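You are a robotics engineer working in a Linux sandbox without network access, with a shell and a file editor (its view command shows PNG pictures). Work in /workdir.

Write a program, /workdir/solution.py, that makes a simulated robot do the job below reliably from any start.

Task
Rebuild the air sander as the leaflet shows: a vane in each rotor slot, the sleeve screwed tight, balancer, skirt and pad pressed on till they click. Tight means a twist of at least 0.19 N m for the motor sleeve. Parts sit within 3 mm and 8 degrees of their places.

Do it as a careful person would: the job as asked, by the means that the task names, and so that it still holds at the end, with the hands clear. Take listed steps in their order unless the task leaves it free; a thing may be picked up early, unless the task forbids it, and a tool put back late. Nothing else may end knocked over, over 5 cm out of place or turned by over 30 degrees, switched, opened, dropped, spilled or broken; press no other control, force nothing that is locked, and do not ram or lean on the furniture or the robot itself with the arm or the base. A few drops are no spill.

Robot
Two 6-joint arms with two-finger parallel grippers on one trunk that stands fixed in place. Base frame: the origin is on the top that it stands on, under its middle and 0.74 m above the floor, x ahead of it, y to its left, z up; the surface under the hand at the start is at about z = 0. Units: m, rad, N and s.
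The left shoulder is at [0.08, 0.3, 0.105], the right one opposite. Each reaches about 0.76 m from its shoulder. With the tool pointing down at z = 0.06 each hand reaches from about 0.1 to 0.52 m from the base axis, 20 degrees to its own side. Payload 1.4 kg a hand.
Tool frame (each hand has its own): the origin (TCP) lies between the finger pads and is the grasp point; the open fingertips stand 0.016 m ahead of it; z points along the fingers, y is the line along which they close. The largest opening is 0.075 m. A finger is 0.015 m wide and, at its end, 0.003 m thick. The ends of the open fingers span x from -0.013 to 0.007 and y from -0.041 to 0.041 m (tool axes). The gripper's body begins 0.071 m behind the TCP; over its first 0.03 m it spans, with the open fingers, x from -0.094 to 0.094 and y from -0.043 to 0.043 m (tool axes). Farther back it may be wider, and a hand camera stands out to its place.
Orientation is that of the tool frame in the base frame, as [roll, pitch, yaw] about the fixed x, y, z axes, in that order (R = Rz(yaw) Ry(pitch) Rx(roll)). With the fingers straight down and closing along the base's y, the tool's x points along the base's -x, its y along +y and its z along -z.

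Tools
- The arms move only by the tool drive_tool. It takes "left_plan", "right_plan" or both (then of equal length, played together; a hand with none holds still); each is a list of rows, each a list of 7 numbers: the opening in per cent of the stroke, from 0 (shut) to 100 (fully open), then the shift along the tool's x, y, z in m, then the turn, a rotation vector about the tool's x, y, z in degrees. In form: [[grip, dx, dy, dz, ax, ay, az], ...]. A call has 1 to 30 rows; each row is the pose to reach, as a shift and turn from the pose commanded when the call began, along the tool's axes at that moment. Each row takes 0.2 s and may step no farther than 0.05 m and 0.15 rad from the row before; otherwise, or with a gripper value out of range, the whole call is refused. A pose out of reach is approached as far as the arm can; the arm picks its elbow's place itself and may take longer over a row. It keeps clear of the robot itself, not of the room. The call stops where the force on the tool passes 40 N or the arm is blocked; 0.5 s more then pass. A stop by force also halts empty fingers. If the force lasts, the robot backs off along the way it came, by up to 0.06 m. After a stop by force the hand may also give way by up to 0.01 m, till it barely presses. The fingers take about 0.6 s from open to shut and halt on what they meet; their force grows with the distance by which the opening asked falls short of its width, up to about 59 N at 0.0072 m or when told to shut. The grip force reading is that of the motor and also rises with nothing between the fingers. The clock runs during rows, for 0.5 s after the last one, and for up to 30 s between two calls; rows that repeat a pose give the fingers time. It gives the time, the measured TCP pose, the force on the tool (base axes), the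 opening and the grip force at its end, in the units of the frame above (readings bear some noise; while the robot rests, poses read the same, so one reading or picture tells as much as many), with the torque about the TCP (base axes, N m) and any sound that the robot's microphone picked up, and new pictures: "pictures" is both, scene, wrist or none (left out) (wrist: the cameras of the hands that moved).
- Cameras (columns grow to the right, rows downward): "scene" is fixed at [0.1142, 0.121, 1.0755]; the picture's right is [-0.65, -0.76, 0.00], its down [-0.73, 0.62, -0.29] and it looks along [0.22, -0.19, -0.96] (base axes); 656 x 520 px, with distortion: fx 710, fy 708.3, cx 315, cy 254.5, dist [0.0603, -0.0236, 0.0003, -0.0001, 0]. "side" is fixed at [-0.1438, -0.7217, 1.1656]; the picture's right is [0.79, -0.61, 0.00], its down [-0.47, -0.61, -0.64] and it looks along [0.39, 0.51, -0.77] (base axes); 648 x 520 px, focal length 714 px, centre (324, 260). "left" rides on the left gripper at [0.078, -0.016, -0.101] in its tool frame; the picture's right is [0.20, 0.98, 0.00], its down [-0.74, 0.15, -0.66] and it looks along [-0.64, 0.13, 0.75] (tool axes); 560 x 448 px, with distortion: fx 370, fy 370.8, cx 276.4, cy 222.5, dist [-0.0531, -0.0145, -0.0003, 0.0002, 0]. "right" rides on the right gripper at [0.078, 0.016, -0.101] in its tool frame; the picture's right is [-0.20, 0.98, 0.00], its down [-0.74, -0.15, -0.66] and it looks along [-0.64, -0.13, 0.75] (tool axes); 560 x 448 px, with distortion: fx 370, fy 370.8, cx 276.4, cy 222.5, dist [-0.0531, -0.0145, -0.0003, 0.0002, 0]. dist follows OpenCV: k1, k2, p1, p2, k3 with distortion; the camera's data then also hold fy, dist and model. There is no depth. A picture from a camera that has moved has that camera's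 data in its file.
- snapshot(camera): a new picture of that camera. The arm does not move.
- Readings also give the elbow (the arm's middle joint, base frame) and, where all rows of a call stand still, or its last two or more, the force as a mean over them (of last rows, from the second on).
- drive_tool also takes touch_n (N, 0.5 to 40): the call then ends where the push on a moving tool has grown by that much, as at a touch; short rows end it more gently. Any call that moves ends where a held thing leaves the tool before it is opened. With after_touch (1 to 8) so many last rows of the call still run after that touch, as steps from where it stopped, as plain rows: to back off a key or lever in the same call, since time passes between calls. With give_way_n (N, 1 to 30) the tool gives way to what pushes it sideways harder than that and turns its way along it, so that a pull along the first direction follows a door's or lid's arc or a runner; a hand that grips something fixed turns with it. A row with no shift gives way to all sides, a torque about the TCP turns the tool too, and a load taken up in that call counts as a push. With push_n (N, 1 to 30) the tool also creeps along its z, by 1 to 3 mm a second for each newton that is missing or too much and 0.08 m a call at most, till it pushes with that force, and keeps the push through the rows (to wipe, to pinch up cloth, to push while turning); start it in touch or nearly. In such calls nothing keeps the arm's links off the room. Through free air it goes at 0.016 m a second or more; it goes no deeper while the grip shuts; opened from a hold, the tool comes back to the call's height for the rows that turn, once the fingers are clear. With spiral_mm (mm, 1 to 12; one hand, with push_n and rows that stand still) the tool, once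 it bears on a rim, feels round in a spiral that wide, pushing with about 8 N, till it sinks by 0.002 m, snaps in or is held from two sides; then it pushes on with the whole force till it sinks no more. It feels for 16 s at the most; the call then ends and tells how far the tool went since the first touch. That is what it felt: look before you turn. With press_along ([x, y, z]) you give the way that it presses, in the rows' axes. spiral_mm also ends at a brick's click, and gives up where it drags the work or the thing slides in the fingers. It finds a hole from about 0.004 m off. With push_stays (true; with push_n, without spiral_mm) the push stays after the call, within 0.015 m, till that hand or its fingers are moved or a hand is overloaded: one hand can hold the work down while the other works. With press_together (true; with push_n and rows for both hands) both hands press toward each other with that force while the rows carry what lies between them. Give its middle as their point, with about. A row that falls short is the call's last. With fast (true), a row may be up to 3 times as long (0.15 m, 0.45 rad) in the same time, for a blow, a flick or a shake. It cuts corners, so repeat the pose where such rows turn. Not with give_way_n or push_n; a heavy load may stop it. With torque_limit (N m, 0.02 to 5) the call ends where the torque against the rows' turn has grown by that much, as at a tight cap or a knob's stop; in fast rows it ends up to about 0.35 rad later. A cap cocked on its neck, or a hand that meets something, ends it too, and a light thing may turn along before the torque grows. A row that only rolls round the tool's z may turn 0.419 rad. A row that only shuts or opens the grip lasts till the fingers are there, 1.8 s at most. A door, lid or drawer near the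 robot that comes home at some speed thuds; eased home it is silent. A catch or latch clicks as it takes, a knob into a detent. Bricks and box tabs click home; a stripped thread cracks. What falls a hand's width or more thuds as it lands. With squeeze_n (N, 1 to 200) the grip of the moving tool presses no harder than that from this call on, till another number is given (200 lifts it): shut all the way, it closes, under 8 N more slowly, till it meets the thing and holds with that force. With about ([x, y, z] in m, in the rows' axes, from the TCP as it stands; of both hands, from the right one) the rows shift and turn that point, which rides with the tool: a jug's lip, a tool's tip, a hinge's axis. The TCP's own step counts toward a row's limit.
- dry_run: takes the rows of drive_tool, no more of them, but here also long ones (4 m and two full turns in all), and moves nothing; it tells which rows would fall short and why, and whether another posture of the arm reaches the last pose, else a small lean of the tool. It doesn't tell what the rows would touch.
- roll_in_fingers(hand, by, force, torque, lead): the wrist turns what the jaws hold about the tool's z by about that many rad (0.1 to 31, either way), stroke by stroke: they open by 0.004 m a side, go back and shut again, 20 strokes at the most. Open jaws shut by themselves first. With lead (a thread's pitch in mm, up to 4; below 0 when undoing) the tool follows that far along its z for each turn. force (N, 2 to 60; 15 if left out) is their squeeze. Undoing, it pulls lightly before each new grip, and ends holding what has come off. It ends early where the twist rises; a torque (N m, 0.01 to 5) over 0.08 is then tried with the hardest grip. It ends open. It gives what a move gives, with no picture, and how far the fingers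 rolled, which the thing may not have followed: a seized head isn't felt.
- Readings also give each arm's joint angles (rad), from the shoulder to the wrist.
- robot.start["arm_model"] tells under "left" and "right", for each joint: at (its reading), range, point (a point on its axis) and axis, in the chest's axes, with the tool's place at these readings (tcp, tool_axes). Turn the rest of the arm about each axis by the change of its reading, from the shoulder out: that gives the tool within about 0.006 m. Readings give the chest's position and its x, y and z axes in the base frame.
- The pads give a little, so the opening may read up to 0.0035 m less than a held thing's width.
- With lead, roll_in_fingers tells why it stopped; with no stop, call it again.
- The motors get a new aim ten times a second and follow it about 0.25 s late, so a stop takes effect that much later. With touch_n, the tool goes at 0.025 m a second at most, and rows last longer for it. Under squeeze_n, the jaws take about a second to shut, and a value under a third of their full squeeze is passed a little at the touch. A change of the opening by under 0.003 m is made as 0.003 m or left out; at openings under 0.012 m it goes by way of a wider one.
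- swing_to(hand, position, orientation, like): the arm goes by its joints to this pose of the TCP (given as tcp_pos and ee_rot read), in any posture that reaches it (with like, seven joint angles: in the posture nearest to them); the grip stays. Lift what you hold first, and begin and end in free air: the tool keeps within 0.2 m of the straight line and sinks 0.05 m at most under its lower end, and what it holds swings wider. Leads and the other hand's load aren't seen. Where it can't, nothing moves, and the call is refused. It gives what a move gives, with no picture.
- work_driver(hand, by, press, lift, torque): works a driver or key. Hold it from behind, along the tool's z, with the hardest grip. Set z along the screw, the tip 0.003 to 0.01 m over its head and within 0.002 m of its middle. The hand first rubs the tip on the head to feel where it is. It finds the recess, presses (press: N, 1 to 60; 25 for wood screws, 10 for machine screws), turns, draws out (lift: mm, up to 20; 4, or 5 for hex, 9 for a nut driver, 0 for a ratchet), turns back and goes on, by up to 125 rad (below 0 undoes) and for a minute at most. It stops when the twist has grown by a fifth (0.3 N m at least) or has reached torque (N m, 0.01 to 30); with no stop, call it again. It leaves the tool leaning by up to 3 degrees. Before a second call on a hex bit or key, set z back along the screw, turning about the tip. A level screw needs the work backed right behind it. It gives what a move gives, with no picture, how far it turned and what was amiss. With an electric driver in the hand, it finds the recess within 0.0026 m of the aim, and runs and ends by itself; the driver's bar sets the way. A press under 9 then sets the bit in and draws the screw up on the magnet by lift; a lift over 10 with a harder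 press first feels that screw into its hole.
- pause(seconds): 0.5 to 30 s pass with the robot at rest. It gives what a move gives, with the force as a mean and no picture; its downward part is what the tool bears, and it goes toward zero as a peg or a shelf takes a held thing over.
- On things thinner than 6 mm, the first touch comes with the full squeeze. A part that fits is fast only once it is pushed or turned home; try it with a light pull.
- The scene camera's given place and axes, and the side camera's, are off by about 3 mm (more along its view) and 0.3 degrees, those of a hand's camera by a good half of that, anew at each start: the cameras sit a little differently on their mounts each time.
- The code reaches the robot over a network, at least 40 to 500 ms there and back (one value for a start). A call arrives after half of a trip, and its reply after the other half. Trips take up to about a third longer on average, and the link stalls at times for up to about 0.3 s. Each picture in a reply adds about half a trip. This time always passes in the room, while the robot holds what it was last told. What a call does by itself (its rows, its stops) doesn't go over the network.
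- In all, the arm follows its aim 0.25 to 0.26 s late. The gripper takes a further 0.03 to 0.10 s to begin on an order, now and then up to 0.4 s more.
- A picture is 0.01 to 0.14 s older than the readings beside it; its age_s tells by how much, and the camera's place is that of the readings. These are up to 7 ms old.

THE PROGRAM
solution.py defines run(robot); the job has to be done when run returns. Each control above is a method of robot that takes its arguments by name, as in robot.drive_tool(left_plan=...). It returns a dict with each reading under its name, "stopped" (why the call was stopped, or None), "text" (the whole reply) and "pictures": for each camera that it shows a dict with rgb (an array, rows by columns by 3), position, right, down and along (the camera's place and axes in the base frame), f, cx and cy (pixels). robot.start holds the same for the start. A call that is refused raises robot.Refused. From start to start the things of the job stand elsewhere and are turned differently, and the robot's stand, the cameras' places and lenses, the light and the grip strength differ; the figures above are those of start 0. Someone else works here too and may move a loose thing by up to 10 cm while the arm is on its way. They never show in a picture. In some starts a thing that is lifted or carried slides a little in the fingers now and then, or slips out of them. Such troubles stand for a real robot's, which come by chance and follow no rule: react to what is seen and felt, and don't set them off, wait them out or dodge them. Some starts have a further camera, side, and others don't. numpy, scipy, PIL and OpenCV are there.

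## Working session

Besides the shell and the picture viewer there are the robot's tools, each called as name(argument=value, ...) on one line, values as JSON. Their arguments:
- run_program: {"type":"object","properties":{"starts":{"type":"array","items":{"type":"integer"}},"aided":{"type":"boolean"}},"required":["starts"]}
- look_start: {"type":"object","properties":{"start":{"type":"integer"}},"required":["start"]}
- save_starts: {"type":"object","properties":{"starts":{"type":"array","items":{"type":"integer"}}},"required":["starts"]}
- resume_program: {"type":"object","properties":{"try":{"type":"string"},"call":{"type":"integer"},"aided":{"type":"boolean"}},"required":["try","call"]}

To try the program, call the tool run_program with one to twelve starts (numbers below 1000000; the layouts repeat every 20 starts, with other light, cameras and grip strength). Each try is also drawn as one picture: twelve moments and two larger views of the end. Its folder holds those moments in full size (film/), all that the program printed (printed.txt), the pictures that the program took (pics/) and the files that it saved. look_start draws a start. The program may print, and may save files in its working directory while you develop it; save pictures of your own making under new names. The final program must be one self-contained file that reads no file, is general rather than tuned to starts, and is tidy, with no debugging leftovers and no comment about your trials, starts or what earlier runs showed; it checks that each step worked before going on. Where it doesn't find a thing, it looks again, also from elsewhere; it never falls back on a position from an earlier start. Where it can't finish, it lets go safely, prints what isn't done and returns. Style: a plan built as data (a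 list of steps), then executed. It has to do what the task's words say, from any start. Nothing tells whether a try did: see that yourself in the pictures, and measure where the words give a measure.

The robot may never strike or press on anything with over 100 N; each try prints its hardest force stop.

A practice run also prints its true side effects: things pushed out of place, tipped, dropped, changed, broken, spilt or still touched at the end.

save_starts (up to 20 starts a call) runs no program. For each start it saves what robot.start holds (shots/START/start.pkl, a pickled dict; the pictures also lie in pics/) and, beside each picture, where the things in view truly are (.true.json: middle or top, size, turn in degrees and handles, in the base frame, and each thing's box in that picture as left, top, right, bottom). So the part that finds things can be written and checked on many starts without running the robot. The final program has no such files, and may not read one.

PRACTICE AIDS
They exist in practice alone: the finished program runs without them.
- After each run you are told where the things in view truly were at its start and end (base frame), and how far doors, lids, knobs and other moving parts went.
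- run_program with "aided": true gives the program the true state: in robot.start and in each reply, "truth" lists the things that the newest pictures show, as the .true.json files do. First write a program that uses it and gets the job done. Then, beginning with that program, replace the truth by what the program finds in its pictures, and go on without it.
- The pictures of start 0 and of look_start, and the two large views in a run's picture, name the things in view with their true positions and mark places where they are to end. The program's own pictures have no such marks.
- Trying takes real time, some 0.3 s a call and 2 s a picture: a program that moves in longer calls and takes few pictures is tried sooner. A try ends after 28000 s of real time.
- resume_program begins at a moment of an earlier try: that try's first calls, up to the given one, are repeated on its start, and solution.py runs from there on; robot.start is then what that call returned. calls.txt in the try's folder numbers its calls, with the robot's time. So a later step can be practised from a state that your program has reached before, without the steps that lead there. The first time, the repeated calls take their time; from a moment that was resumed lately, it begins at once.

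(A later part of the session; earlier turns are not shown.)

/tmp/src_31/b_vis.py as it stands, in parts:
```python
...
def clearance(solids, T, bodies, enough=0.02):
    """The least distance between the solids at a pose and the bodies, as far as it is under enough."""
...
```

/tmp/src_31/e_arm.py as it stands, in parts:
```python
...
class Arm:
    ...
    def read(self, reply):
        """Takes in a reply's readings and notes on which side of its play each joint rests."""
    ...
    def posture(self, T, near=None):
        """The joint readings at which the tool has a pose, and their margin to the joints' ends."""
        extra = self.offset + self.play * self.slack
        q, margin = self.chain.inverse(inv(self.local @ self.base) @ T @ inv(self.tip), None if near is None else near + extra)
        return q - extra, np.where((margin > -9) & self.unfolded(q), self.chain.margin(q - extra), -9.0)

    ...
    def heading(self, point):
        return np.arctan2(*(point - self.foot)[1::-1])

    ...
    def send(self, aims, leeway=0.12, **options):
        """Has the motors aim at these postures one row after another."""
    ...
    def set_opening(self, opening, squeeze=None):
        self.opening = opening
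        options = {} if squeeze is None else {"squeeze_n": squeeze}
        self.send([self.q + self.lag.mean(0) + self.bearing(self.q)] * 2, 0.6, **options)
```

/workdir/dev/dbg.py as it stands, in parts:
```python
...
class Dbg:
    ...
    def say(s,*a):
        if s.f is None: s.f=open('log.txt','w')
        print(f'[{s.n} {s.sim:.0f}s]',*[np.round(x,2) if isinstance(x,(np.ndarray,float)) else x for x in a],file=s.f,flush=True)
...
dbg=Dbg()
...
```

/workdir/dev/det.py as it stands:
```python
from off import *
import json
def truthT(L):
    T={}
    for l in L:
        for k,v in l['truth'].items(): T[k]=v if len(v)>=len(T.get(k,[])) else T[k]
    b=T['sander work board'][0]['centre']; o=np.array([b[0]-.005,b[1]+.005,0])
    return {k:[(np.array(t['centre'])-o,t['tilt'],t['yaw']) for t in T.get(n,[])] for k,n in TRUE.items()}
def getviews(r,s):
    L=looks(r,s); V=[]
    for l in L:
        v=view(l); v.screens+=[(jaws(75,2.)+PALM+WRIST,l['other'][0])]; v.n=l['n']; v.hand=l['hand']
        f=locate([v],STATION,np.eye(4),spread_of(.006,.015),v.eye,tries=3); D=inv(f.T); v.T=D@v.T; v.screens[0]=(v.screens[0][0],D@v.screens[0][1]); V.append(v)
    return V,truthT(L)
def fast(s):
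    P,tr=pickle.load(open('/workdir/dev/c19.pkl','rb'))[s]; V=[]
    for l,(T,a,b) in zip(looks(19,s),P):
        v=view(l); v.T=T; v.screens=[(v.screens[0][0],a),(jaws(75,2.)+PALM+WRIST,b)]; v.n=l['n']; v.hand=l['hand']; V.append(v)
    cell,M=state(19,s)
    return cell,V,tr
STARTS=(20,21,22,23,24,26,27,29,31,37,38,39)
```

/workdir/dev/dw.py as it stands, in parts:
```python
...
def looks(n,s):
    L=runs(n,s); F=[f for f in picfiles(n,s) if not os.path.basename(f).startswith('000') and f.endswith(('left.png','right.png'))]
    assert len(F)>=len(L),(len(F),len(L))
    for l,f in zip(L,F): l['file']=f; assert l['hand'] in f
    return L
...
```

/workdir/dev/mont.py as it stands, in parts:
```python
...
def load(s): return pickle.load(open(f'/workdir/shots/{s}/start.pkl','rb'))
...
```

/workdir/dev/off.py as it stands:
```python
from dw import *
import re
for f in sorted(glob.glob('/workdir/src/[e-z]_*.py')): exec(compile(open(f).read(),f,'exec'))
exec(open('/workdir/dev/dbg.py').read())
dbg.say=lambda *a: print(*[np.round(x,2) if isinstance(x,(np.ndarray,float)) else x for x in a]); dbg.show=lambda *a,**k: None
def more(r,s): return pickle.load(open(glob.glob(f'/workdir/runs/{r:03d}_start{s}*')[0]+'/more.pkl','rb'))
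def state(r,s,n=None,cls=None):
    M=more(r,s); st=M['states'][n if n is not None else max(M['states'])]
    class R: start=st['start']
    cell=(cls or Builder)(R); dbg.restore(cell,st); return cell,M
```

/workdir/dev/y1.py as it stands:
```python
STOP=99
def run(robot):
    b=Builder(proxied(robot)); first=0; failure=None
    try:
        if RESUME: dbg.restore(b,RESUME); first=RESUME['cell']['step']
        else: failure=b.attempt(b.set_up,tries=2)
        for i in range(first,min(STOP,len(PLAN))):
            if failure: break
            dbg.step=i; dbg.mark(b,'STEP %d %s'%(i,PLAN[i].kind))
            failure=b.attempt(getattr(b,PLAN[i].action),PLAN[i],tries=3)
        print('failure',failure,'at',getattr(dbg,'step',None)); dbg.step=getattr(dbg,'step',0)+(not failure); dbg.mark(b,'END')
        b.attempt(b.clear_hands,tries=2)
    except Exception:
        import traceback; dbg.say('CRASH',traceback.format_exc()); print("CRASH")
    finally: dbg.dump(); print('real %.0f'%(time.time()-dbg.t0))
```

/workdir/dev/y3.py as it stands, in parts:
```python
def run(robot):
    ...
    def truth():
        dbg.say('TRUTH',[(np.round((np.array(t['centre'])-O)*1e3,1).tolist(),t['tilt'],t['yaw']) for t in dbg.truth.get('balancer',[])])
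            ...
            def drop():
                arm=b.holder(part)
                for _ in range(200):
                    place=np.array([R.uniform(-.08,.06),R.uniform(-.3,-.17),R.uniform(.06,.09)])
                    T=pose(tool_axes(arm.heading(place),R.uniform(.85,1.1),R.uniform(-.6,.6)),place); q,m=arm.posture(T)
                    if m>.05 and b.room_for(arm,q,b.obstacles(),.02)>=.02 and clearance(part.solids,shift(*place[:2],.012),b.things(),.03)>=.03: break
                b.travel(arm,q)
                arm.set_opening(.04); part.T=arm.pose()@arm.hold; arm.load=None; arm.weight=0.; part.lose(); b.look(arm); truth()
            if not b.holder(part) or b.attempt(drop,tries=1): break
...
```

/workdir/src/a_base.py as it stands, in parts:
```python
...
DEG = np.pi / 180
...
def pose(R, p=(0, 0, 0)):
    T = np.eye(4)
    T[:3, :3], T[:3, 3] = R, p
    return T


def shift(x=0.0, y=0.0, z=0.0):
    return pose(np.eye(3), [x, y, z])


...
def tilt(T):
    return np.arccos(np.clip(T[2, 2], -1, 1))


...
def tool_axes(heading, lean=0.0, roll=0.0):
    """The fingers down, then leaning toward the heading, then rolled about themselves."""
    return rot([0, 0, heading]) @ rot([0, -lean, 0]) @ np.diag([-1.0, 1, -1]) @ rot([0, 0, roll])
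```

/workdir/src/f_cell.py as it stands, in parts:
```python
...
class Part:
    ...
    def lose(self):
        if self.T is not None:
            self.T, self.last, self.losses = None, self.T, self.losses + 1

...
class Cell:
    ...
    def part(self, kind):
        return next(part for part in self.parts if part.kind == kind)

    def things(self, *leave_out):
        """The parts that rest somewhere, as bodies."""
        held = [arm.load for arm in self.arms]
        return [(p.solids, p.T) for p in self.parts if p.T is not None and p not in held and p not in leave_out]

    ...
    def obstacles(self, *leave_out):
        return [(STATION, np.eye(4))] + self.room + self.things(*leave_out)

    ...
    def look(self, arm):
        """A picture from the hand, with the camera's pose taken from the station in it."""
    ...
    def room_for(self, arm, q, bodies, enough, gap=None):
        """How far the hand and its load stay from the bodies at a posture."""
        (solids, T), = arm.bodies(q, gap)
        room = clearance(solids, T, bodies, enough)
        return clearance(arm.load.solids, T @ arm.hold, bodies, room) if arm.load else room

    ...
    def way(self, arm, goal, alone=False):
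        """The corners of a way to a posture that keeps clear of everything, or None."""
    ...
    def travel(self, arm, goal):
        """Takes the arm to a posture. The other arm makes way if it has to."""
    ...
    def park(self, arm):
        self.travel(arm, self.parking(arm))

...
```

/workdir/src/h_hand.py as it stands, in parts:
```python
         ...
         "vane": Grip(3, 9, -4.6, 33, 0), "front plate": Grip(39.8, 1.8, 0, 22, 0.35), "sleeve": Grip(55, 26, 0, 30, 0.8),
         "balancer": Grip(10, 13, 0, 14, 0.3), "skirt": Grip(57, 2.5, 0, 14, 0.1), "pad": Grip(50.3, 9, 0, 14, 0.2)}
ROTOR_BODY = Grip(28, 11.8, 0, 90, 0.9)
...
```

```bash
cd /workdir; (cd dev; ./fin); for d in runs/032*; do echo "== $d"; grep -a -E "TRUTH|PART|plan|FAILED|CRASH|sight" $d/log.txt | sed -E 's/\[[-0-9. ]+\] \[[-0-9. ]+\]$//' | cut -c1-110 | awk '{printf "%s | ", $0} END {print ""}' | sed 's/balancer//g; s/  */ /g' | cut -c1-1900; done
```

```text
0
2064 solution.py
== runs/032_start140
[33 55s] TRUTH [([8.0, -229.0, 22.0], 0, 132.0)] | [33 55s] PART [ 5.82 -227.8 21.83] 1.82 | [33 55s] plan right direct lean 22 3.55 0.02 | [36 88s] sight 0.52 1 33 | [47 103s] TRUTH [([9.0, -230.0, 42.0], 1, 133.0)] | [50 107s] TRUTH [([-7.0, -236.0, 22.0], 0, 166.0)] | [53 113s] sight 0.59 125 345 | [53 113s] TRUTH [([-7.0, -236.0, 22.0], 0, 166.0)] | [53 113s] PART [ -9.48 -235. 21.25] 0.15 | [53 113s] plan right direct lean 22 3.55 0.02 | [56 133s] sight 0.54 13 233 | [65 154s] TRUTH [([-5.0, -236.0, 43.0], 0, 166.0)] | [68 160s] TRUTH [([77.0, -300.0, 22.0], 0, 143.0)] | [71 165s] sight 0.53 68 177 | [71 165s] TRUTH [([77.0, -300.0, 22.0], 0, 143.0)] | [71 165s] PART [ 76.14 -298.69 21.26] 0.13 | [71 165s] plan right direct lean 22 3.73 0.02 | [74 177s] sight 0.5 124 177 | [82 194s] TRUTH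 [([76.0, -301.0, 40.0], 0, 144.0)] | [85 200s] TRUTH [([-7.0, -188.0, 22.0], 0, 125.0)] | [120 257s] TRUTH [([-7.0, -188.0, 22.0], 0, 125.0)] | [120 257s] PART [ -8.63 -186.06 21.95] 1.91 | [120 257s] plan right direct lean 22 3.57 0.02 | [123 292s] sight 0.57 1 345 | [140 327s] TRUTH [([-8.0, -189.0, 42.0], 0, 125.0)] | 
== runs/032_start141
[35 60s] TRUTH [([-46.0, -314.0, 22.0], 0, 177.0)] | [35 60s] PART [ -48.03 -315.49 20.47] 2.69 | [35 60s] plan right direct lean 30 3.92 0.02 | [38 94s] sight 0.57 1 25 | [50 111s] TRUTH [([-47.0, -314.0, 42.0], 0, 176.0)] | [53 115s] TRUTH [([-14.0, -261.0, 22.0], 0, -155.0)] | [56 121s] sight 0.55 14 177 | [56 121s] TRUTH [([-14.0, -261.0, 22.0], 0, -155.0)] | [56 121s] PART [ -16.51 -262.21 21.82] 0.13 | [56 121s] plan right direct lean 30 4.07 0.02 | [59 133s] sight 0.5 1 177 | [67 151s] TRUTH [([-17.0, -262.0, 41.0], 1, -155.0)] | [70 157s] TRUTH [([65.0, -196.0, 22.0], 0, -158.0)] | [73 163s] sight 0.53 69 233 | [73 163s] TRUTH [([65.0, -196.0, 22.0], 0, -158.0)] | [73 163s] PART [ 62.68 -197.27 21.5 ] 0.13 | [73 163s] plan right direct lean 30 4.32 0.02 | [76 178s] sight 0.44 0 121 | [88 200s] TRUTH [([63.0, -197.0, 38.0], 1, -158.0)] | [91 204s] TRUTH [([52.0, -205.0, 22.0], 0, -163.0)] | [126 264s] TRUTH [([52.0, -205.0, 22.0], 0, -163.0)] | [126 264s] PART [ 49.34 -206.11 21.32] 1.48 | [126 264s] plan right direct lean 30 4.27 0.02 | [129 298s] sight 0.4 13 121 | [129 298s] plan right direct lean 30 4.43 0.02 | [132 309s] sight 0.41 0 121 | [143 328s] TRUTH [([70.0, -146.0, 38.0], 1, -167.0)] | 
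== runs/032_start143
[35 56s] TRUTH [([34.0, -421.0, 10.0], 0, -112.0)] | [35 56s] PART [ 32.63 -423.71 10.49] 0.78 | [35 56s] plan right direct lean 22 3.5 0.02 | [38 91s] sight 0.63 22 25 | [38 91s] plan right direct lean 22 3.44 0.02 | [41 96s] sight 0.54 1 25 | [50 107s] TRUTH [([33.0, -421.0, 29.0], 0, -112.0)] | [53 113s] TRUTH [([-8.0, -176.0, 22.0], 0, -103.0)] | [56 120s] sight 0.65 143 473 | [56 120s] TRUTH [([-8.0, -176.0, 22.0], 0, -103.0)] | [56 120s] PART [ -8.1 -179.08 21.77] 0.29 | [56 120s] plan right direct lean 22 3.28 0.02 | [59 147s] sight 0.7 1 345 | [71 176s] TRUTH [([-7.0, -177.0, 42.0], 1, -102.0)] | [74 181s] TRUTH [([31.0, -180.0, 22.0], 0, -121.0)] | [77 186s] sight 0.62 182 401 | [77 186s] TRUTH [([31.0, -180.0, 22.0], 0, -121.0)] | [77 186s] PART [ 30.1 -182.33 21.06] 0.28 | [77 186s] plan right direct lean 22 3.36 0.02 | [80 209s] sight 0.68 1 177 | [92 231s] TRUTH [([30.0, -180.0, 41.0], 0, -122.0)] | [95 235s] TRUTH [([24.0, -176.0, 22.0], 0, -72.0)] | [130 290s] TRUTH [([24.0, -176.0, 22.0], 0, -72.0)] | [130 290s] PART [ 24.89 -178.57 21.42] 2.41 | [130 290s] plan right direct lean 22 3.37 0.02 | [133 325s] sight 0.65 1 345 | [143 352s] TRUTH [([24.0, -176.0, 42.0], 0, -72.0)] | 
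== runs/032_start147
[35 57s] TRUTH [([24.0, -296.0, 22.0], 0, 144.0)] | [35 57s] PART [ 22.37 -294.49 22. ] 2.84 | [35 57s] plan right direct lean 30 4.3 0.02 | [38 91s] sight 0.54 1 33 | [54 111s] TRUTH [([23.0, -297.0, 44.0], 1, 144.0)] | [57 115s] TRUTH [([43.0, -232.0, 22.0], 0, 140.0)] | [60 120s] sight 0.57 236 345 | [60 120s] TRUTH [([43.0, -232.0, 22.0], 0, 140.0)] | [60 120s] PART [ 41.48 -229.95 22.03] 0.07 | [60 120s] plan right direct lean 30 4.42 0.02 | [63 140s] sight 0.59 124 177 | [77 165s] TRUTH [([43.0, -233.0, 42.0], 0, 140.0)] | [80 169s] TRUTH [([67.0, -223.0, 22.0], 0, 83.0)] | [83 175s] sight 0.64 179 401 | [83 175s] TRUTH [([67.0, -223.0, 22.0], 0, 83.0)] | [83 175s] PART [ 67.67 -220.02 22.33] 0.03 | [83 175s] plan right direct lean 30 4.55 0.02 | [86 196s] sight 0.56 0 177 | [97 217s] TRUTH [([66.0, -223.0, 41.0], 0, 83.0)] | [100 221s] TRUTH [([17.0, -182.0, 22.0], 0, 92.0)] | [135 277s] TRUTH [([17.0, -182.0, 22.0], 0, 92.0)] | [135 277s] PART [ 17.45 -179.31 21.64] 0.37 | [135 277s] plan left direct lean 22 4.07 0.02 | [138 312s] sight 0.58 0 289 | [148 335s] TRUTH [([16.0, -180.0, 41.0], 1, 92.0)] | 
== runs/032_start150
[35 49s] TRUTH [([-42.0, -379.0, 10.0], 0, 132.0)] | [35 49s] PART [ -44.8 -377.13 10.66] 2.64 | [35 49s] plan right direct lean 22 3.71 0.02 | [38 82s] sight 0.57 52 73 | [48 94s] TRUTH [([-43.0, -379.0, 31.0], 0, 132.0)] | [51 100s] TRUTH [([-21.0, -182.0, 22.0], 0, 176.0)] | [54 105s] sight 0.59 125 345 | [54 105s] TRUTH [([-21.0, -182.0, 22.0], 0, 176.0)] | [54 105s] PART [ -23.85 -182.23 21.3 ] 0.13 | [54 105s] plan right direct lean 22 3.93 0.02 | [57 123s] sight 0.53 0 177 | [69 143s] TRUTH [([-23.0, -183.0, 40.0], 1, 177.0)] | [72 146s] TRUTH [([15.0, -169.0, 22.0], 0, 170.0)] | [75 151s] sight 0.6 69 289 | [75 151s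] TRUTH [([15.0, -169.0, 22.0], 0, 170.0)] | [75 151s] PART [ 12.41 -168.74 21.31] 0.16 | [75 151s] plan right direct lean 22 4.03 0.02 | [78 169s] sight 0.5 13 233 | [78 169s] plan right direct lean 22 3.89 0.02 | [81 182s] sight 0.56 1 121 | [94 200s] TRUTH [([-59.0, -147.0, 42.0], 1, 171.0)] | [97 205s] TRUTH [([40.0, -169.0, 22.0], 0, 175.0)] | [132 253s] TRUTH [([40.0, -169.0, 22.0], 0, 175.0)] | [132 253s] PART [ 37.5 -169.11 21.71] 0.32 | [132 253s] plan right direct lean 22 4.11 0.02 | [135 287s] sight 0.54 1 177 | [149 309s] TRUTH [([39.0, -170.0, 39.0], 1, 175.0)] | 
== runs/032_start154
[35 53s] TRUTH [([150.0, -319.0, 22.0], 0, -135.0)] | [35 53s] PART [ 148.63 -321.15 21.62] 0.3 | [35 53s] plan right direct lean 22 3.71 0.02 | [38 87s] sight 0.61 1 33 | [46 96s] TRUTH [([147.0, -319.0, 37.0], 1, -134.0)] | [49 102s] TRUTH [([14.0, -148.0, 22.0], 0, -147.0)] | [52 107s] sight 0.61 238 345 | [52 107s] TRUTH [([14.0, -148.0, 22.0], 0, -147.0)] | [52 107s] PART [ 12.11 -149.49 21.69] 0.16 | [52 107s] plan right direct lean 22 3.38 0.02 | [55 127s] sight 0.42 70 177 | [55 127s] plan right direct lean 22 3.24 0.02 | [58 138s] sight 0.63 70 345 | [67 164s] TRUTH [([-56.0, -142.0, 43.0], 1, -130.0)] | [70 167s] TRUTH [([44.0, -164.0, 22.0], 0, -135.0)] | [73 172s] sight 0.62 182 401 | [73 172s] TRUTH [([44.0, -164.0, 22.0], 0, -135.0)] | [73 172s] PART [ 41.86 -165.49 21.62] 0.23 | [73 172s] plan right direct lean 22 3.49 0.02 | [76 196s] sight 0.69 1 121 | [85 212s] TRUTH [([43.0, -164.0, 41.0], 0, -134.0)] | [88 216s] TRUTH [([89.0, -190.0, 22.0], 0, -116.0)] | [123 268s] TRUTH [([89.0, -190.0, 22.0], 0, -116.0)] | [123 268s] PART [ 88.58 -192.2 21.59] 1.89 | [123 268s] plan right direct lean 22 3.56 0.02 | [126 302s] sight 0.66 1 121 | [134 315s] TRUTH [([88.0, -190.0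, 42.0], 0, -115.0)] | 
== runs/032_start155
[33 60s] TRUTH [([13.0, -334.0, 22.0], 0, -123.0)] | [33 60s] PART [ 11.07 -336.8 21.99] 2.28 | [33 60s] plan right direct lean 22 3.72 0.02 | [36 94s] sight 0.54 1 57 | [45 108s] TRUTH [([13.0, -333.0, 41.0], 1, -123.0)] | [48 114s] TRUTH [([-18.0, -204.0, 22.0], 0, -105.0)] | [51 120s] sight 0.59 295 401 | [51 120s] TRUTH [([-18.0, -204.0, 22.0], 0, -105.0)] | [51 120s] PART [ -18.28 -206.65 21.69] 0.04 | [51 120s] plan right direct lean 22 3.63 0.02 | [54 141s] sight 0.58 0 233 | [62 162s] TRUTH [([-18.0, -205.0, 42.0], 0, -104.0)] | [65 166s] TRUTH [([-11.0, -240.0, 22.0], 0, -73.0)] | [68 173s] sight 0.58 71 249 | [68 173s] TRUTH [([-11.0, -240.0, 22.0], 0, -73.0)] | [68 173s] PART [ -9.98 -242.35 21.79] 0.06 | [68 173s] plan right direct lean 22 3.64 0.02 | [71 188s] sight 0.54 1 193 | [80 209s] TRUTH [([-13.0, -240.0, 44.0], 0, -73.0)] | [83 214s] TRUTH [([62.0, -290.0, 22.0], 0, -84.0)] | [118 278s] TRUTH [([62.0, -290.0, 22.0], 0, -84.0)] | [118 278s] PART [ 61.79 -293.11 22.25] 0.04 | [118 278s] plan right direct lean 22 3.85 0.02 | [121 312s] sight 0.58 1 249 | [133 340s] TRUTH [([60.0, -290.0, 40.0], 0, -84.0)] | 
== runs/032_start158
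[33 50s] TRUTH [([81.0, -416.0, 10.0], 0, 160.0)] | [33 50s] PART [ 79.24 -416.05 9.04] 0.95 | [33 50s] plan right direct lean 22 3.62 0.02 | [36 84s] sight 0.46 1 25 | [48 98s] TRUTH [([81.0, -415.0, 29.0], 0, 160.0)] | [51 103s] TRUTH [([55.0, -183.0, 22.0], 0, -167.0)] | [54 108s] sight 0.6 181 345 | [54 108s] TRUTH [([55.0, -183.0, 22.0], 0, -167.0)] | [54 108s] PART [ 52.94 -184.1 21.52] 0.25 | [54 108s] plan right direct lean 22 3.6 0.02 | [57 128s] sight 0.6 0 121 | [65 141s] TRUTH [([56.0, -183.0, 40.0], 0, -167.0)] | [68 145s] TRUTH [([19.0, -212.0, 22.0], 0, -159.0)] | [72 151s] sight 0.58 13 121 | [72 151s] TRUTH [([19.0, -212.0, 22.0], 0, -159.0)] | [72 151s] PART [ 16.65 -212.26 21.15] 0.3 | [72 151s] plan right direct lean 22 3.46 0.02 | [75 161s] sight 0.64 1 121 | [83 175s] TRUTH [([18.0, -212.0, 41.0], 0, -160.0)] | [86 179s] TRUTH [([86.0, -168.0, 22.0], 0, -163.0)] | [121 230s] TRUTH [([86.0, -168.0, 22.0], 0, -163.0)] | [121 230s] PART [ 83.57 -169.33 21.71] 1.27 | [121 230s] plan right direct lean 22 3.7 0.02 | [124 264s] sight 0.59 1 121 | [140 287s] TRUTH [([88.0, -168.0, 43.0], 0, -162.0)] | 
```

```bash
cd /workdir/dev; python3 - <<'E'
s=open('y3.py').read()
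s=s.replace("R.uniform(.06,.09)","R.uniform(.10,.14)").replace("R.uniform(.85,1.1),R.uniform(-.6,.6)","R.uniform(1.6,2.1),R.uniform(-1.9,1.9)").replace("range(200)","range(2000)").replace("part.lose(); b.look","part.lose(); part.losses=1; b.look")
s=s.replace("if m>.05 and","if m>.05 and tilt(T@arm.hold)>1.6 and b.way(arm,q) and")
s=s.replace("                b.travel(arm,q)","                dbg.say('DROPTILT',tilt(T@arm.hold)/DEG,_); b.travel(arm,q)")
open('y3.py','w').write(s)
E
export OMP_NUM_THREADS=1 OPENBLAS_NUM_THREADS=1; cat > g6.py <<'E'
from det import *
b,M=state(32,140); arm=b.arms[1]; part=arm.load; R=np.random.default_rng(0)
for k in range(4):
  for _ in range(2000):
    place=np.array([R.uniform(-.08,.06),R.uniform(-.3,-.17),R.uniform(.10,.14)])
    T=pose(tool_axes(arm.heading(place),R.uniform(1.6,2.1),R.uniform(-1.9,1.9)),place); q,m=arm.posture(T)
    if m>.05 and tilt(T@arm.hold)>1.6 and b.room_for(arm,q,b.obstacles(),.02)>=.02 and b.way(arm,q): break
  print(_,q,m,tilt(T@arm.hold)/DEG)
print(arm.chain.range)
E
timeout 250 python3 g6.py
```

```text
1999 [ 0.59  1.42  2.83  3.04  1.86 -1.93] -1.5022066181697762 121.3235865093263
1999 [0.2  1.15 3.21 3.04 1.51 0.31] -1.50840240768666 91.51911085624516
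1999 [ 0.65  1.38  3.1   2.88  1.9  -1.17] -1.347377851895778 102.20159084980413
1999 [-0.1   1.16  2.95 -2.91  1.34  1.91] -1.3709189348816129 111.89275904242304
[[-2.58  3.02]
 [-1.54  2.06]
 [ 0.03  3.05]
 [-1.54  1.54]
 [ 0.03  3.11]
 [-2.06  2.06]]
```

```bash
cd /workdir/dev; export OMP_NUM_THREADS=1 OPENBLAS_NUM_THREADS=1; cat > /tmp/f.txt <<'E'
def droppose(b,arm,R):
    Q=R.uniform(*(arm.chain.range+[.1,-.1]).T,size=(60000,6)); Q[:,0]=R.uniform(-.8,1.2,60000); Q[:,1]=R.uniform(-.5,1.2,60000)
    T=arm.pose(Q)@arm.hold; p=T[:,:3,3]
    ok=(np.abs(p-[0,-.24,.11])<[.08,.07,.04]).all(1)&(T[:,2,2]<-.1)
    for q,t in zip(Q[ok],T[ok]):
        if clearance(arm.load.solids,shift(*t[:2,3],.012),b.things(),.03)>=.03 and b.room_for(arm,q,b.obstacles(),.02)>=.02 and b.way(arm,q): return q
    print('no drop pose',ok.sum())
E
(echo "from det import *"; cat /tmp/f.txt; echo "b,M=state(32,140); arm=b.arms[1]; R=np.random.default_rng(0)
for k in range(5):
    q=droppose(b,arm,R); q is not None and print(q,(arm.pose(q)@arm.hold)[:3,3],tilt(arm.pose(q)@arm.hold)/DEG)") > g6.py; time timeout 250 python3 g6.py
```

```text
[-0.32  0.43  2.1   0.94  0.14  0.98] [ 0.03 -0.18  0.14] 105.52835436069962
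[ 0.69  0.19  2.27  0.42  2.98 -1.21] [ 0.04 -0.27  0.15] 99.5625816896041
[ 0.85  0.28  2.24  1.14  2.82 -1.18] [ 0.   -0.26  0.13] 96.9031404819191
[ 1.16 -0.44  2.73  0.72  2.93 -0.99] [-0.06 -0.27  0.15] 95.93817164820327
[-0.46  0.16  2.35  0.62  0.18  1.55] [ 0.02 -0.22  0.15] 103.65208473281571
real	0m1.980s
user	0m1.666s
sys	0m0.287s
```

```bash
cd /workdir/dev; python3 - <<'E'
s=open('y3.py').read()
a=s.index("                for _ in range(2000):"); b=s.index("                arm.set_opening(.04)")
s=s[:a]+"                q=droppose(b,arm,R); dbg.say('DROPTILT',tilt(arm.pose(q)@arm.hold)/DEG); b.travel(arm,q)\n"+s[b:]
s=s.replace("part.losses=1; b.look(arm); truth()","part.losses=1; arm.send([arm.aim]*3); b.park(arm)")
open('y3.py','w').write("\n\n"+open('/tmp/f.txt').read()+s)
E
./mk y3.py
```

```text
(no output)
```

run_program(starts=[140,141,143,147,150,158], aided=true)

```text
start 140: the program ran to its end; ended at 253 s after 104 calls; force stops 0; side effects: none; picture: runs/033_start140/film.png
truly, at the start (base frame, m): rear end plate middle [0.256, -0.159, 0.021], turned -102.0 degrees; rotor middle [0.5, -0.097, 0.04], turned 109.0 degrees; motor cylinder middle [0.331, 0.326, 0.023], turned -84.0 degrees; vane middle [0.465, 0.28, 0.022], turned -90.0 degrees; vane middle [0.465, 0.242, 0.022], turned -90.0 degrees; vane middle [0.465, 0.204, 0.022], turned -90.0 degrees; vane middle [0.465, 0.166, 0.022], turned -90.0 degrees; vane middle [0.465, 0.128, 0.022], turned -90.0 degrees; front end plate middle [0.235, -0.007, 0.018], turned -140.0 degrees; motor sleeve middle [0.481, 0.01, 0.039], turned -32.0 degrees; balancer middle [0.368, -0.244, 0.022], turned 132.0 degrees; dust skirt middle [0.376, -0.388, 0.019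], turned 117.0 degrees; sanding pad middle [0.484, -0.369, 0.023], turned 1.0 degrees; clamped sander body middle [0.36, -0.027, 0.046], turned -90.0 degrees; sander work board middle [0.365, -0.02, 0.012], turned -90.0 degrees; leaflet middle [0.646, 0.005, 0.133], turned -91.0 degrees
truly, at the end (base frame, m): rear end plate middle [0.256, -0.159, 0.021], turned -102.0 degrees; rotor middle [0.5, -0.097, 0.04], turned 109.0 degrees; motor cylinder middle [0.331, 0.326, 0.023], turned -84.0 degrees; vane middle [0.465, 0.28, 0.022], turned -90.0 degrees; vane middle [0.465, 0.242, 0.022], turned -90.0 degrees; vane middle [0.465, 0.204, 0.022], turned -90.0 degrees; vane middle [0.465, 0.166, 0.022], turned -90.0 degrees; vane middle [0.465, 0.128, 0.022], turned -90.0 degrees; front end plate middle [0.235, -0.007, 0.018], turned -139.0 degrees; motor sleeve middle [0.481, 0.01, 0.039], turned -32.0 degrees; balancer middle [0.316, -0.345, 0.02], turned -24.0 degrees; dust skirt middle [0.376, -0.388, 0.019], turned 117.0 degrees; sanding pad middle [0.484, -0.369, 0.023], turned 1.0 degrees; clamped sander body middle [0.36, -0.027, 0.046], turned -90.0 degrees; sander work board middle [0.365, -0.02, 0.012], turned -90.0 degrees; leaflet middle [0.646, 0.005, 0.133], turned -91.0 degrees
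0 None
real 597

start 141: the program ran to its end; ended at 108 s after 47 calls; force stops 0; side effects: sander balancer is still touched; picture: runs/033_start141/film.png
truly, at the start (base frame, m): rear end plate middle [0.225, 0.096, 0.021], turned -57.0 degrees; rotor middle [0.335, 0.165, 0.04], turned -39.0 degrees; motor cylinder middle [0.381, 0.374, 0.023], turned -139.0 degrees; vane middle [0.465, 0.33, 0.022], turned -90.0 degrees; vane middle [0.465, 0.292, 0.022], turned -90.0 degrees; vane middle [0.465, 0.254, 0.022], turned -90.0 degrees; vane middle [0.465, 0.216, 0.022], turned -90.0 degrees; vane middle [0.465, 0.178, 0.022], turned -90.0 degrees; front end plate middle [0.238, 0.019, 0.018], turned 4.0 degrees; motor sleeve middle [0.488, -0.05, 0.039], turned -179.0 degrees; balancer middle [0.314, -0.279, 0.022], turned 177.0 degrees; dust skirt middle [0.379, -0.307, 0.021], turned 94.0 degrees; sanding pad middle [0.454, -0.298, 0.023], turned -19.0 degrees; sander work board middle [0.365, 0.03, 0.012], turned -90.0 degrees; clamped sander body middle [0.36, 0.023, 0.046], turned -90.0 degrees; leaflet middle [0.643, 0.022, 0.133], turned -88.0 degrees
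truly, at the end (base frame, m): rear end plate middle [0.225, 0.096, 0.021], turned -57.0 degrees; rotor middle [0.335, 0.165, 0.04], turned -39.0 degrees; motor cylinder middle [0.381, 0.374, 0.023], turned -139.0 degrees; vane middle [0.465, 0.33, 0.022], turned -90.0 degrees; vane middle [0.465, 0.292, 0.022], turned -90.0 degrees; vane middle [0.465, 0.254, 0.022], turned -90.0 degrees; vane middle [0.465, 0.216, 0.022], turned -90.0 degrees; vane middle [0.465, 0.178, 0.022], turned -90.0 degrees; front end plate middle [0.238, 0.019, 0.018], turned 4.0 degrees; motor sleeve middle [0.488, -0.05, 0.039], turned -179.0 degrees; balancer middle [0.313, -0.28, 0.043], turned 179.0 degrees; dust skirt middle [0.379, -0.307, 0.021], turned 94.0 degrees; sanding pad middle [0.454, -0.298, 0.023], turned -19.0 degrees; clamped sander body middle [0.36, 0.023, 0.046], turned -90.0 degrees; sander work board middle [0.365, 0.03, 0.012], turned -90.0 degrees; leaflet middle [0.643, 0.022, 0.133], turned -88.0 degrees
no drop pose 8
real 322

start 143: the program ran to its end; ended at 517 s after 222 calls; force stops 0; side effects: sander balancer is still touched; picture: runs/033_start143/film.png
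truly, at the start (base frame, m): rear end plate middle [0.239, 0.19, 0.021], turned 38.0 degrees; rotor middle [0.415, 0.003, 0.04], turned -168.0 degrees; motor cylinder middle [0.359, 0.262, 0.023], turned 65.0 degrees; vane middle [0.415, 0.28, 0.022], turned -90.0 degrees; vane middle [0.415, 0.242, 0.022], turned -90.0 degrees; vane middle [0.415, 0.204, 0.022], turned -90.0 degrees; vane middle [0.415, 0.166, 0.022], turned -90.0 degrees; vane middle [0.415, 0.128, 0.022], turned -90.0 degrees; front end plate middle [0.179, -0.073, 0.018], turned 127.0 degrees; motor sleeve middle [0.422, -0.179, 0.039], turned 146.0 degrees; balancer middle [0.344, -0.436, 0.01], turned -112.0 degrees; dust skirt middle [0.473, -0.285, 0.021], turned 136.0 degrees; sanding pad middle [0.375, -0.28, 0.023], turned 36.0 degrees; clamped sander body middle [0.31, -0.027, 0.046], turned -90.0 degrees; sander work board middle [0.315, -0.02, 0.012], turned -90.0 degrees; leaflet middle [0.587, -0.02, 0.133], turned -90.0 degrees
truly, at the end (base frame, m): rear end plate middle [0.239, 0.19, 0.021], turned 38.0 degrees; rotor middle [0.415, 0.003, 0.04], turned -168.0 degrees; motor cylinder middle [0.359, 0.262, 0.023], turned 65.0 degrees; vane middle [0.415, 0.28, 0.022], turned -90.0 degrees; vane middle [0.415, 0.242, 0.022], turned -90.0 degrees; vane middle [0.415, 0.204, 0.022], turned -90.0 degrees; vane middle [0.415, 0.166, 0.022], turned -90.0 degrees; vane middle [0.415, 0.128, 0.022], turned -90.0 degrees; front end plate middle [0.179, -0.073, 0.018], turned 127.0 degrees; motor sleeve middle [0.422, -0.179, 0.039], turned 146.0 degrees; balancer middle [0.268, -0.233, 0.043], turned 84.0 degrees; dust skirt middle [0.473, -0.285, 0.021], turned 136.0 degrees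; sanding pad middle [0.375, -0.28, 0.023], turned 36.0 degrees; clamped sander body middle [0.31, -0.027, 0.046], turned -90.0 degrees; sander work board middle [0.315, -0.02, 0.012], turned -90.0 degrees; leaflet middle [0.587, -0.02, 0.133], turned -90.0 degrees
0 None
1 None
2 None
real 1131

start 147: the program ran to its end; ended at 195 s after 74 calls; force stops 0; side effects: sander balancer is still touched; picture: runs/033_start147/film.png
truly, at the start (base frame, m): rear end plate middle [0.217, 0.181, 0.021], turned 147.0 degrees; rotor middle [0.478, 0.184, 0.04], turned 116.0 degrees; motor cylinder middle [0.387, 0.415, 0.023], turned -81.0 degrees; vane middle [0.465, 0.342, 0.022], turned -90.0 degrees; vane middle [0.465, 0.304, 0.022], turned -90.0 degrees; vane middle [0.465, 0.266, 0.022], turned -90.0 degrees; vane middle [0.465, 0.228, 0.022], turned -90.0 degrees; front end plate middle [0.306, -0.251, 0.018], turned -127.0 degrees; motor sleeve middle [0.453, -0.079, 0.039], turned -26.0 degrees; balancer middle [0.384, -0.211, 0.022], turned 144.0 degrees; dust skirt middle [0.523, -0.21, 0.021], turned 18.0 degrees; sanding pad middle [0.351, -0.328, 0.011], turned -5.0 degrees; clamped sander body middle [0.36, 0.073, 0.046], turned -90.0 degrees; sander work board middle [0.365, 0.08, 0.012], turned -90.0 degrees; leaflet middle [0.643, 0.083, 0.133], turned -89.0 degrees
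truly, at the end (base frame, m): rear end plate middle [0.217, 0.181, 0.021], turned 147.0 degrees; rotor middle [0.478, 0.184, 0.04], turned 116.0 degrees; motor cylinder middle [0.387, 0.415, 0.023], turned -81.0 degrees; front end plate middle [0.306, -0.251, 0.018], turned -127.0 degrees; motor sleeve middle [0.453, -0.079, 0.039], turned -26.0 degrees; balancer middle [0.32, -0.094, 0.037], turned 69.0 degrees; dust skirt middle [0.523, -0.21, 0.021], turned 18.0 degrees; sanding pad middle [0.351, -0.328, 0.011], turned -5.0 degrees; clamped sander body middle [0.36, 0.073, 0.046], turned -90.0 degrees; sander work board middle [0.365, 0.08, 0.012], turned -90.0 degrees; leaflet middle [0.643, 0.083, 0.133], turned -89.0 degrees
0 None
no drop pose 4
real 465

start 150: the program ran to its end; ended at 274 s after 123 calls; force stops 0; side effects: sander balancer is still touched; picture: runs/033_start150/film.png
truly, at the start (base frame, m): rear end plate middle [0.22, 0.145, 0.021], turned -95.0 degrees; rotor middle [0.339, 0.135, 0.04], turned 81.0 degrees; motor cylinder middle [0.333, 0.306, 0.023], turned -54.0 degrees; vane middle [0.465, 0.33, 0.022], turned -90.0 degrees; vane middle [0.465, 0.292, 0.022], turned -90.0 degrees; vane middle [0.465, 0.254, 0.022], turned -90.0 degrees; vane middle [0.465, 0.178, 0.022], turned -90.0 degrees; front end plate middle [0.239, -0.025, 0.018], turned 13.0 degrees; motor sleeve middle [0.494, -0.076, 0.039], turned 104.0 degrees; balancer middle [0.318, -0.344, 0.01], turned 132.0 degrees; dust skirt middle [0.401, -0.249, 0.021], turned -57.0 degrees; sanding pad middle [0.492, -0.294, 0.023], turned 25.0 degrees; sander work board middle [0.365, 0.03, 0.012], turned -90.0 degrees; clamped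 sander body middle [0.36, 0.023, 0.046], turned -90.0 degrees; leaflet middle [0.643, 0.039, 0.133], turned -91.0 degrees
truly, at the end (base frame, m): rear end plate middle [0.22, 0.145, 0.021], turned -95.0 degrees; rotor middle [0.339, 0.135, 0.04], turned 81.0 degrees; motor cylinder middle [0.333, 0.306, 0.023], turned -54.0 degrees; front end plate middle [0.239, -0.025, 0.018], turned 13.0 degrees; motor sleeve middle [0.494, -0.076, 0.039], turned 104.0 degrees; balancer middle [0.289, -0.262, 0.043], turned 142.0 degrees; dust skirt middle [0.401, -0.249, 0.021], turned -57.0 degrees; sanding pad middle [0.492, -0.294, 0.023], turned 25.0 degrees; clamped sander body middle [0.36, 0.023, 0.046], turned -90.0 degrees; sander work board middle [0.365, 0.03, 0.012], turned -90.0 degrees; leaflet middle [0.643, 0.039, 0.133], turned -91.0 degrees
0 None
1 None
2 None
real 529

start 158: the program ran to its end; ended at 95 s after 45 calls; force stops 0; side effects: sander balancer is still touched; picture: runs/033_start158/film.png
truly, at the start (base frame, m): rear end plate middle [0.229, 0.271, 0.021], turned 77.0 degrees; rotor middle [0.322, 0.256, 0.026], turned -180.0 degrees; motor cylinder middle [0.358, 0.398, 0.02], turned -11.0 degrees; vane middle [0.415, 0.33, 0.022], turned -90.0 degrees; vane middle [0.415, 0.292, 0.022], turned -90.0 degrees; vane middle [0.415, 0.254, 0.022], turned -90.0 degrees; vane middle [0.415, 0.216, 0.022], turned -90.0 degrees; vane middle [0.415, 0.178, 0.022], turned -90.0 degrees; front end plate middle [0.205, 0.064, 0.018], turned 175.0 degrees; motor sleeve middle [0.273, -0.119, 0.039], turned 21.0 degrees; balancer middle [0.391, -0.381, 0.01], turned 160.0 degrees; dust skirt middle [0.385,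 -0.22, 0.021], turned -90.0 degrees; sanding pad middle [0.32, -0.34, 0.019], turned 106.0 degrees; sander work board middle [0.315, 0.03, 0.012], turned -90.0 degrees; clamped sander body middle [0.31, 0.023, 0.046], turned -90.0 degrees; leaflet middle [0.589, 0.044, 0.133], turned -89.0 degrees
truly, at the end (base frame, m): rear end plate middle [0.229, 0.271, 0.021], turned 77.0 degrees; rotor middle [0.322, 0.256, 0.026], turned -180.0 degrees; motor cylinder middle [0.358, 0.398, 0.02], turned -11.0 degrees; vane middle [0.415, 0.33, 0.022], turned -90.0 degrees; vane middle [0.415, 0.292, 0.022], turned -90.0 degrees; vane middle [0.415, 0.254, 0.022], turned -90.0 degrees; vane middle [0.415, 0.216, 0.022], turned -90.0 degrees; vane middle [0.415, 0.178, 0.022], turned -90.0 degrees; front end plate middle [0.205, 0.064, 0.018], turned 175.0 degrees; motor sleeve middle [0.273, -0.119, 0.039], turned 21.0 degrees; balancer middle [0.39, -0.382, 0.03], turned 161.0 degrees; dust skirt middle [0.385, -0.22, 0.021], turned -90.0 degrees; sanding pad middle [0.32, -0.34, 0.019], turned 106.0 degrees; clamped sander body middle [0.31, 0.023, 0.046], turned -90.0 degrees; sander work board middle [0.315, 0.03, 0.012], turned -90.0 degrees; leaflet middle [0.589, 0.044, 0.133], turned -89.0 degrees
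no drop pose 27
real 300
```

```bash
cd /workdir; (cd dev; ./fin); for d in runs/033*; do echo "== $d"; grep -a -E "TRUTH|PART|plan|FAILED|CRASH|sight|shut|DROP" $d/log.txt | sed -E 's/\[[-0-9. ]+\] \[[-0-9. ]+\]$//; s/ [0-9]+s\]/]/' | cut -c1-100 | tail -n +6 | awk '{printf "%s | ", $0} END {print ""}' | sed 's/balancer//g; s/  */ /g' | cut -c1-2600; done
```

```text
0
2064 solution.py
== runs/033_start140
[49] TRUTH [([6.0, -230.0, 42.0], 0, 133.0)] | [49] === mark 49 DROP 0 real 384 | [49] DROPTILT 102.52 | [58] sight 0.6 33 233 | [58] TRUTH [([-92.0, -198.0, 23.0], 89, 112.0)] | [58] PART [ -94.11 -192.81 21.64] 90.88 | [58] plan right stopover lean 85 4.6 0.02 | [62] sight 0.5 0 401 | [69] shut 25.0 58.5 | [79] sight 0.58 71 121 | [79] plan right direct lean 22 3.66 0.02 | [82] sight 0.59 1 289 | [98] shut 8.2 58.7 | [100] TRUTH [([-116.0, -255.0, 42.0], 1, -100.0)] | [100] === mark 100 DROP 1 real 583 | [100] DROPTILT 97.61 | [104] FAILED the right arm was stopped: it fell short | 
== runs/033_start141
[47] TRUTH [([-47.0, -315.0, 43.0], 0, 179.0)] | [47] === mark 47 DROP 0 real 322 | [47] DROPTILT 0.67 | [47] CRASH Traceback (most recent call last): | q=droppose(b,arm,R); dbg.say('DROPTILT',tilt(arm.pose(q)@arm.hold)/DEG); b.travel(arm,q) | 
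== runs/033_start143
[51] TRUTH [([35.0, -422.0, 32.0], 0, -112.0)] | [51] === mark 51 DROP 0 real 374 | [51] DROPTILT 96.92 | [60] sight 0.58 20 345 | [60] TRUTH [([-64.0, -189.0, 20.0], 149, -93.0)] | [60] PART [ -64.08 -191.52 21.3 ] 151.76 | [60] plan right stopover lean 122 3.17 0.02 | [64] sight 0.55 20 345 | [74] shut 28.4 59.1 | [83] sight 0.55 1 177 | [83] plan right stopover lean 47 3.66 0.02 | [87] sight 0.5 1 121 | [114] shut 28.3 58.6 | [123] sight 0.54 12 177 | [123] plan right direct lean 14 3.41 0.02 | [126] sight 0.58 0 177 | [136] shut 8.3 58.9 | [138] TRUTH [([-53.0, -261.0, 44.0], 0, 156.0)] | [138] === mark 138 DROP 1 real 734 | [138] DROPTILT 97.08 | [148] sight 0.49 121 289 | [148] TRUTH [([1.0, -239.0, 22.0], 0, -1.0)] | [148] PART [ 4.53 -239.73 21.02] 0.12 | [148] plan right direct lean 22 3.29 0.02 | [152] sight 0.66 0 121 | [165] shut 8.3 59.1 | [167] TRUTH [([2.0, -239.0, 43.0], 0, -1.0)] | [167] === mark 167 DROP 2 real 838 | [167] DROPTILT 97.08 | [205] TRUTH [([-41.0, -220.0, 22.0], 0, 85.0)] | [205] PART [ -41.43 -217.24 22.13] 0.62 | [205] plan right direct lean 22 3.4 0.02 | [208] sight 0.62 0 177 | [220] shut 8.6 58.8 | [222] TRUTH [([-42.0, -218.0, 43.0], 0, 84.0)] | 
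== runs/033_start147
[52] TRUTH [([24.0, -296.0, 43.0], 0, 144.0)] | [52] === mark 52 DROP 0 real 346 | [52] DROPTILT 99.0 | [61] sight 0.63 139 585 | [61] TRUTH [([-40.0, -182.0, 22.0], 0, 70.0)] | [61] PART [ -38.51 -179.38 22.19] 0.23 | [61] plan left direct lean 22 3.84 0.02 | [65] sight 0.63 0 233 | [72] shut 8.7 44.3 | [74] TRUTH [([-40.0, -179.0, 37.0], 1, 69.0)] | [74] === mark 74 DROP 1 real 465 | [74] DROPTILT 0.8 | [74] CRASH Traceback (most recent call last): | q=droppose(b,arm,R); dbg.say('DROPTILT',tilt(arm.pose(q)@arm.hold)/DEG); b.travel(arm,q) | 
== runs/033_start150
[50] TRUTH [([-44.0, -377.0, 30.0], 1, 130.0)] | [50] === mark 50 DROP 0 real 312 | [50] DROPTILT 96.67 | [59] sight 0.54 9 177 | [59] TRUTH [([-23.0, -296.0, 22.0], 0, -14.0)] | [59] PART [ -21.7 -296.5 22.67] 0.07 | [59] plan right direct lean 22 3.91 0.02 | [62] sight 0.53 0 121 | [74] shut 8.4 59.4 | [76] TRUTH [([-21.0, -296.0, 43.0], 1, -14.0)] | [76] === mark 76 DROP 1 real 381 | [76] DROPTILT 98.07 | [84] sight 0.48 16 233 | [84] TRUTH [([-41.0, -189.0, 22.0], 0, -36.0)] | [84] PART [ -38.43 -190.61 22.37] 0.23 | [84] plan right direct lean 22 3.94 0.02 | [88] sight 0.56 1 401 | [98] shut 8.4 59.3 | [100] TRUTH [([-41.0, -191.0, 42.0], 0, -38.0)] | [100] === mark 100 DROP 2 real 471 | [100] DROPTILT 97.32 | [108] sight 0.6 12 121 | [108] TRUTH [([-70.0, -296.0, 22.0], 0, 142.0)] | [108] PART [ -72.83 -294.98 22.06] 0.08 | [108] plan right direct lean 22 3.89 0.02 | [111] sight 0.55 68 121 | [121] shut 8.4 58.3 | [123] TRUTH [([-71.0, -297.0, 43.0], 0, 142.0)] | 
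== runs/033_start158
[45] TRUTH [([80.0, -417.0, 30.0], 0, 161.0)] | [45] === mark 45 DROP 0 real 300 | [45] DROPTILT 0.16 | [45] CRASH Traceback (most recent call last): | q=droppose(b,arm,R); dbg.say('DROPTILT',tilt(arm.pose(q)@arm.hold)/DEG); b.travel(arm,q) | 
```

```bash
cd /workdir/dev; export OMP_NUM_THREADS=1 OPENBLAS_NUM_THREADS=1; cat d15.py; python3 - <<'E'
from det import *
L=looks(32,147); last=None
for l in L:
    t=l['truth'].get('motor sleeve')
    if t and t[0]['centre']!=last: last=t[0]['centre']; print(l['n'],l['hand'],last,l['tool'][:3,3]*1e3)
E
./lg 32 147 80 100 'step|look|fit' | cut -c1-200; grep -a "\[10[0-9] \|\[13[5-9] " ../runs/032_start147/log.txt | grep -av step | cut -c1-160 | head -20
```

```text
from det import *
r=int(sys.argv[1])
for s in map(int,sys.argv[3:]):
    L=runs(r,s); M=more(r,s); n0=[n for n,st in M['states'].items() if st['tag'].startswith('STEP '+sys.argv[2])][0]
    o=None; prev=None
    for l in L:
        if 'sander work board' in l['truth']: b=l['truth']['sander work board'][0]['centre']; o=np.array([b[0]-.005,b[1]+.005,0])
        if l['n']<n0: continue
        row=[(k[:7],np.round((np.array(l['truth'][k][0]['centre'])-o)*1e3).astype(int).tolist(),l['truth'][k][0]['tilt'],l['truth'][k][0]['yaw']) for k in ('rotor','balancer','sanding pad') if k in l['truth'] and np.hypot(*(np.array(l['truth'][k][0]['centre'])-o)[:2])<.03]
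        if row!=prev: print(s,l['n'],*row)
        prev=row
5 left [0.453, -0.079, 0.039] [-78.19  56.05 140.29]
57 right [0.472, -0.03, 0.039] [  20.37 -246.9    71.34]
[80 169s] look right q=0.63 n=35 d= [ 0.23 -0.22 0.71 1.43 -0.76 -1.03]
[80 169s] TRUTH [([67.0, -223.0, 22.0], 0, 83.0)]
[83 175s] look right q=0.79 n=213 d= [-0.26 -0.09 -1.16 -1.79 1.13 1.24]
[83 175s] fit balancer q=0.67 n=116 at [ 67.67 -220.02 12.33] up [-0.02 0.01] yaw 83.3 d [ 19.28 12.74 -47.25 -163.09 535.24 -858.19]
[83 175s] sight balancer 0.64 179 401
[83 175s] TRUTH [([67.0, -223.0, 22.0], 0, 83.0)]
[83 175s] PART [ 67.67 -220.02 22.33] 0.03
[83 175s] plan balancer right direct lean 30 4.55 0.02 [ 0.39 0.2 1.97 0.4 1.41 -0.22] [0.93 0.51 1.08 0.97 1.62 0.15]
[86 196s] look right q=0.80 n=98 d= [-0.01 -0.48 -0.36 -0.62 -2.76 -0.07]
[86 196s] fit balancer q=0.59 n=117 at [ 65.91 -220.09 13.23] up [ 0.73 -0.14] yaw 83.0 d [-1.63 -0.09 0.9 2.47 13.14 -4.59]
[86 196s] sight balancer 0.56 0 177
[88 206s] look right q=0.69 n=75 d= [-0.42 0.08 -0.05 -0.15 -0.26 0.73]
[88 206s] fit balancer q=0.50 n=117 at [ 64.91 -220.02 13.33] up [ 0.53 -0.19] yaw 83.0 d [-1.04 0.06 0.1 0.97 -3.52 -1.32]
[89 208s] step r [ 0 6 0 3 -9 0] [ 0 1 -2 2 -4 0]
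[90 210s] step r [0 6 0 2 0 9] [-1 0 0 1 -1 5]
[91 211s] step r [0 6 0 0 0 9] [-1 7 2 -3 1 10]
[92 212s] step r [ 0 -2 0 0 -7 -11] [ 2 -2 -2 2 -4 -10]
[93 212s] look right q=0.64 n=75 d= [-0.17 -0.1 0.15 -0.17 -2.4 0.44]
[93 212s] fit balancer q=0.49 n=112 at [ 65.01 -220.07 13.39] up [ 0.54 -0.33] yaw 82.8 d [ 0.1 -0.08 0.05 2.37 0.17 -1.93]
[95 215s] shut balancer 8.4 50.5
[96 217s] step r [ 0 -24 -55 79 0 0] [ -1 -20 -60 87 -1 -1]
[97 217s] look right q=0.81 n=82 d= [-0.46 0.1 0.02 -0.57 -0.78 1.15]
[97 217s] fit balancer q=0.58 n=98 at [ 64.57 -220.23 32.12] up [-0.15 -0.64] yaw 82.9 d [ 0.7 -0.15 -0.08 9.54 -20. 1.55]
[97 217s] hold [11.92 -2.01 28.8 ] gap 8.4
[97 217s] TRUTH [([66.0, -223.0, 41.0], 0, 83.0)]
[97 217s] === mark 97 DROP 2 real 660
[100 221s] look right q=0.59 n=248 d= [-0.99 -0.3 1.59 3.77 1.27 1.56]
[100 221s] TRUTH [([17.0, -182.0, 22.0], 0, 92.0)]
[100 221s]   look right q=0.59 n=248 d= [-0.99 -0.3   1.59  3.77  1.27  1.56]
[100 221s] TRUTH [([17.0, -182.0, 22.0], 0, 92.0)]
[102 224s]   look left q=0.66 n=429 d= [ 0.56  0.44  0.18 -0.04 -0.69  3.26]
[104 226s]   look left q=0.68 n=462 d= [-0.18 -0.12 -0.12 -1.45  1.34 -0.3 ]
[106 229s]   look left q=0.74 n=382 d= [ 0.66  0.33  0.14  0.67 -1.59  1.47]
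[108 232s]   look left q=0.74 n=518 d= [-0.24  0.04 -0.13 -0.5   1.55  0.51]
[135 277s] found balancer 0.61 [  17.39 -179.27   11.64] tilt 0.37
[135 277s] TRUTH [([17.0, -182.0, 22.0], 0, 92.0)]
[135 277s] PART [  17.45 -179.31   21.64] 0.37
[135 277s] plan balancer left direct lean 22 4.07 0.02 [0.92 0.8  1.03 0.97 1.7  0.3 ] [ 0.63  0.19  1.48  1.09  1.59 -0.  ]
[138 312s]   look left q=0.63 n=100 d= [ 0.95  2.07  1.88  0.35 -2.54  4.62]
[138 312s]     fit balancer q=0.61 n=94 at [  19.62 -179.62   10.39] up [-0.42 -0.25] yaw 92.0 d [  2.1   -0.35  -1.25   0.43 -12.58   3.6 ]
[138 312s] sight balancer 0.58 0 289
```

```bash
cd /workdir/dev; sed -i 's/PLAN\[i\],tries=3)/PLAN[i])/' y1.py; ./mk y1.py; grep -n "PLAN\[i\]" y1.py
```

```text
9:            dbg.step=i; dbg.mark(b,'STEP %d %s'%(i,PLAN[i].kind))
10:            failure=b.attempt(getattr(b,PLAN[i].action),PLAN[i])
```

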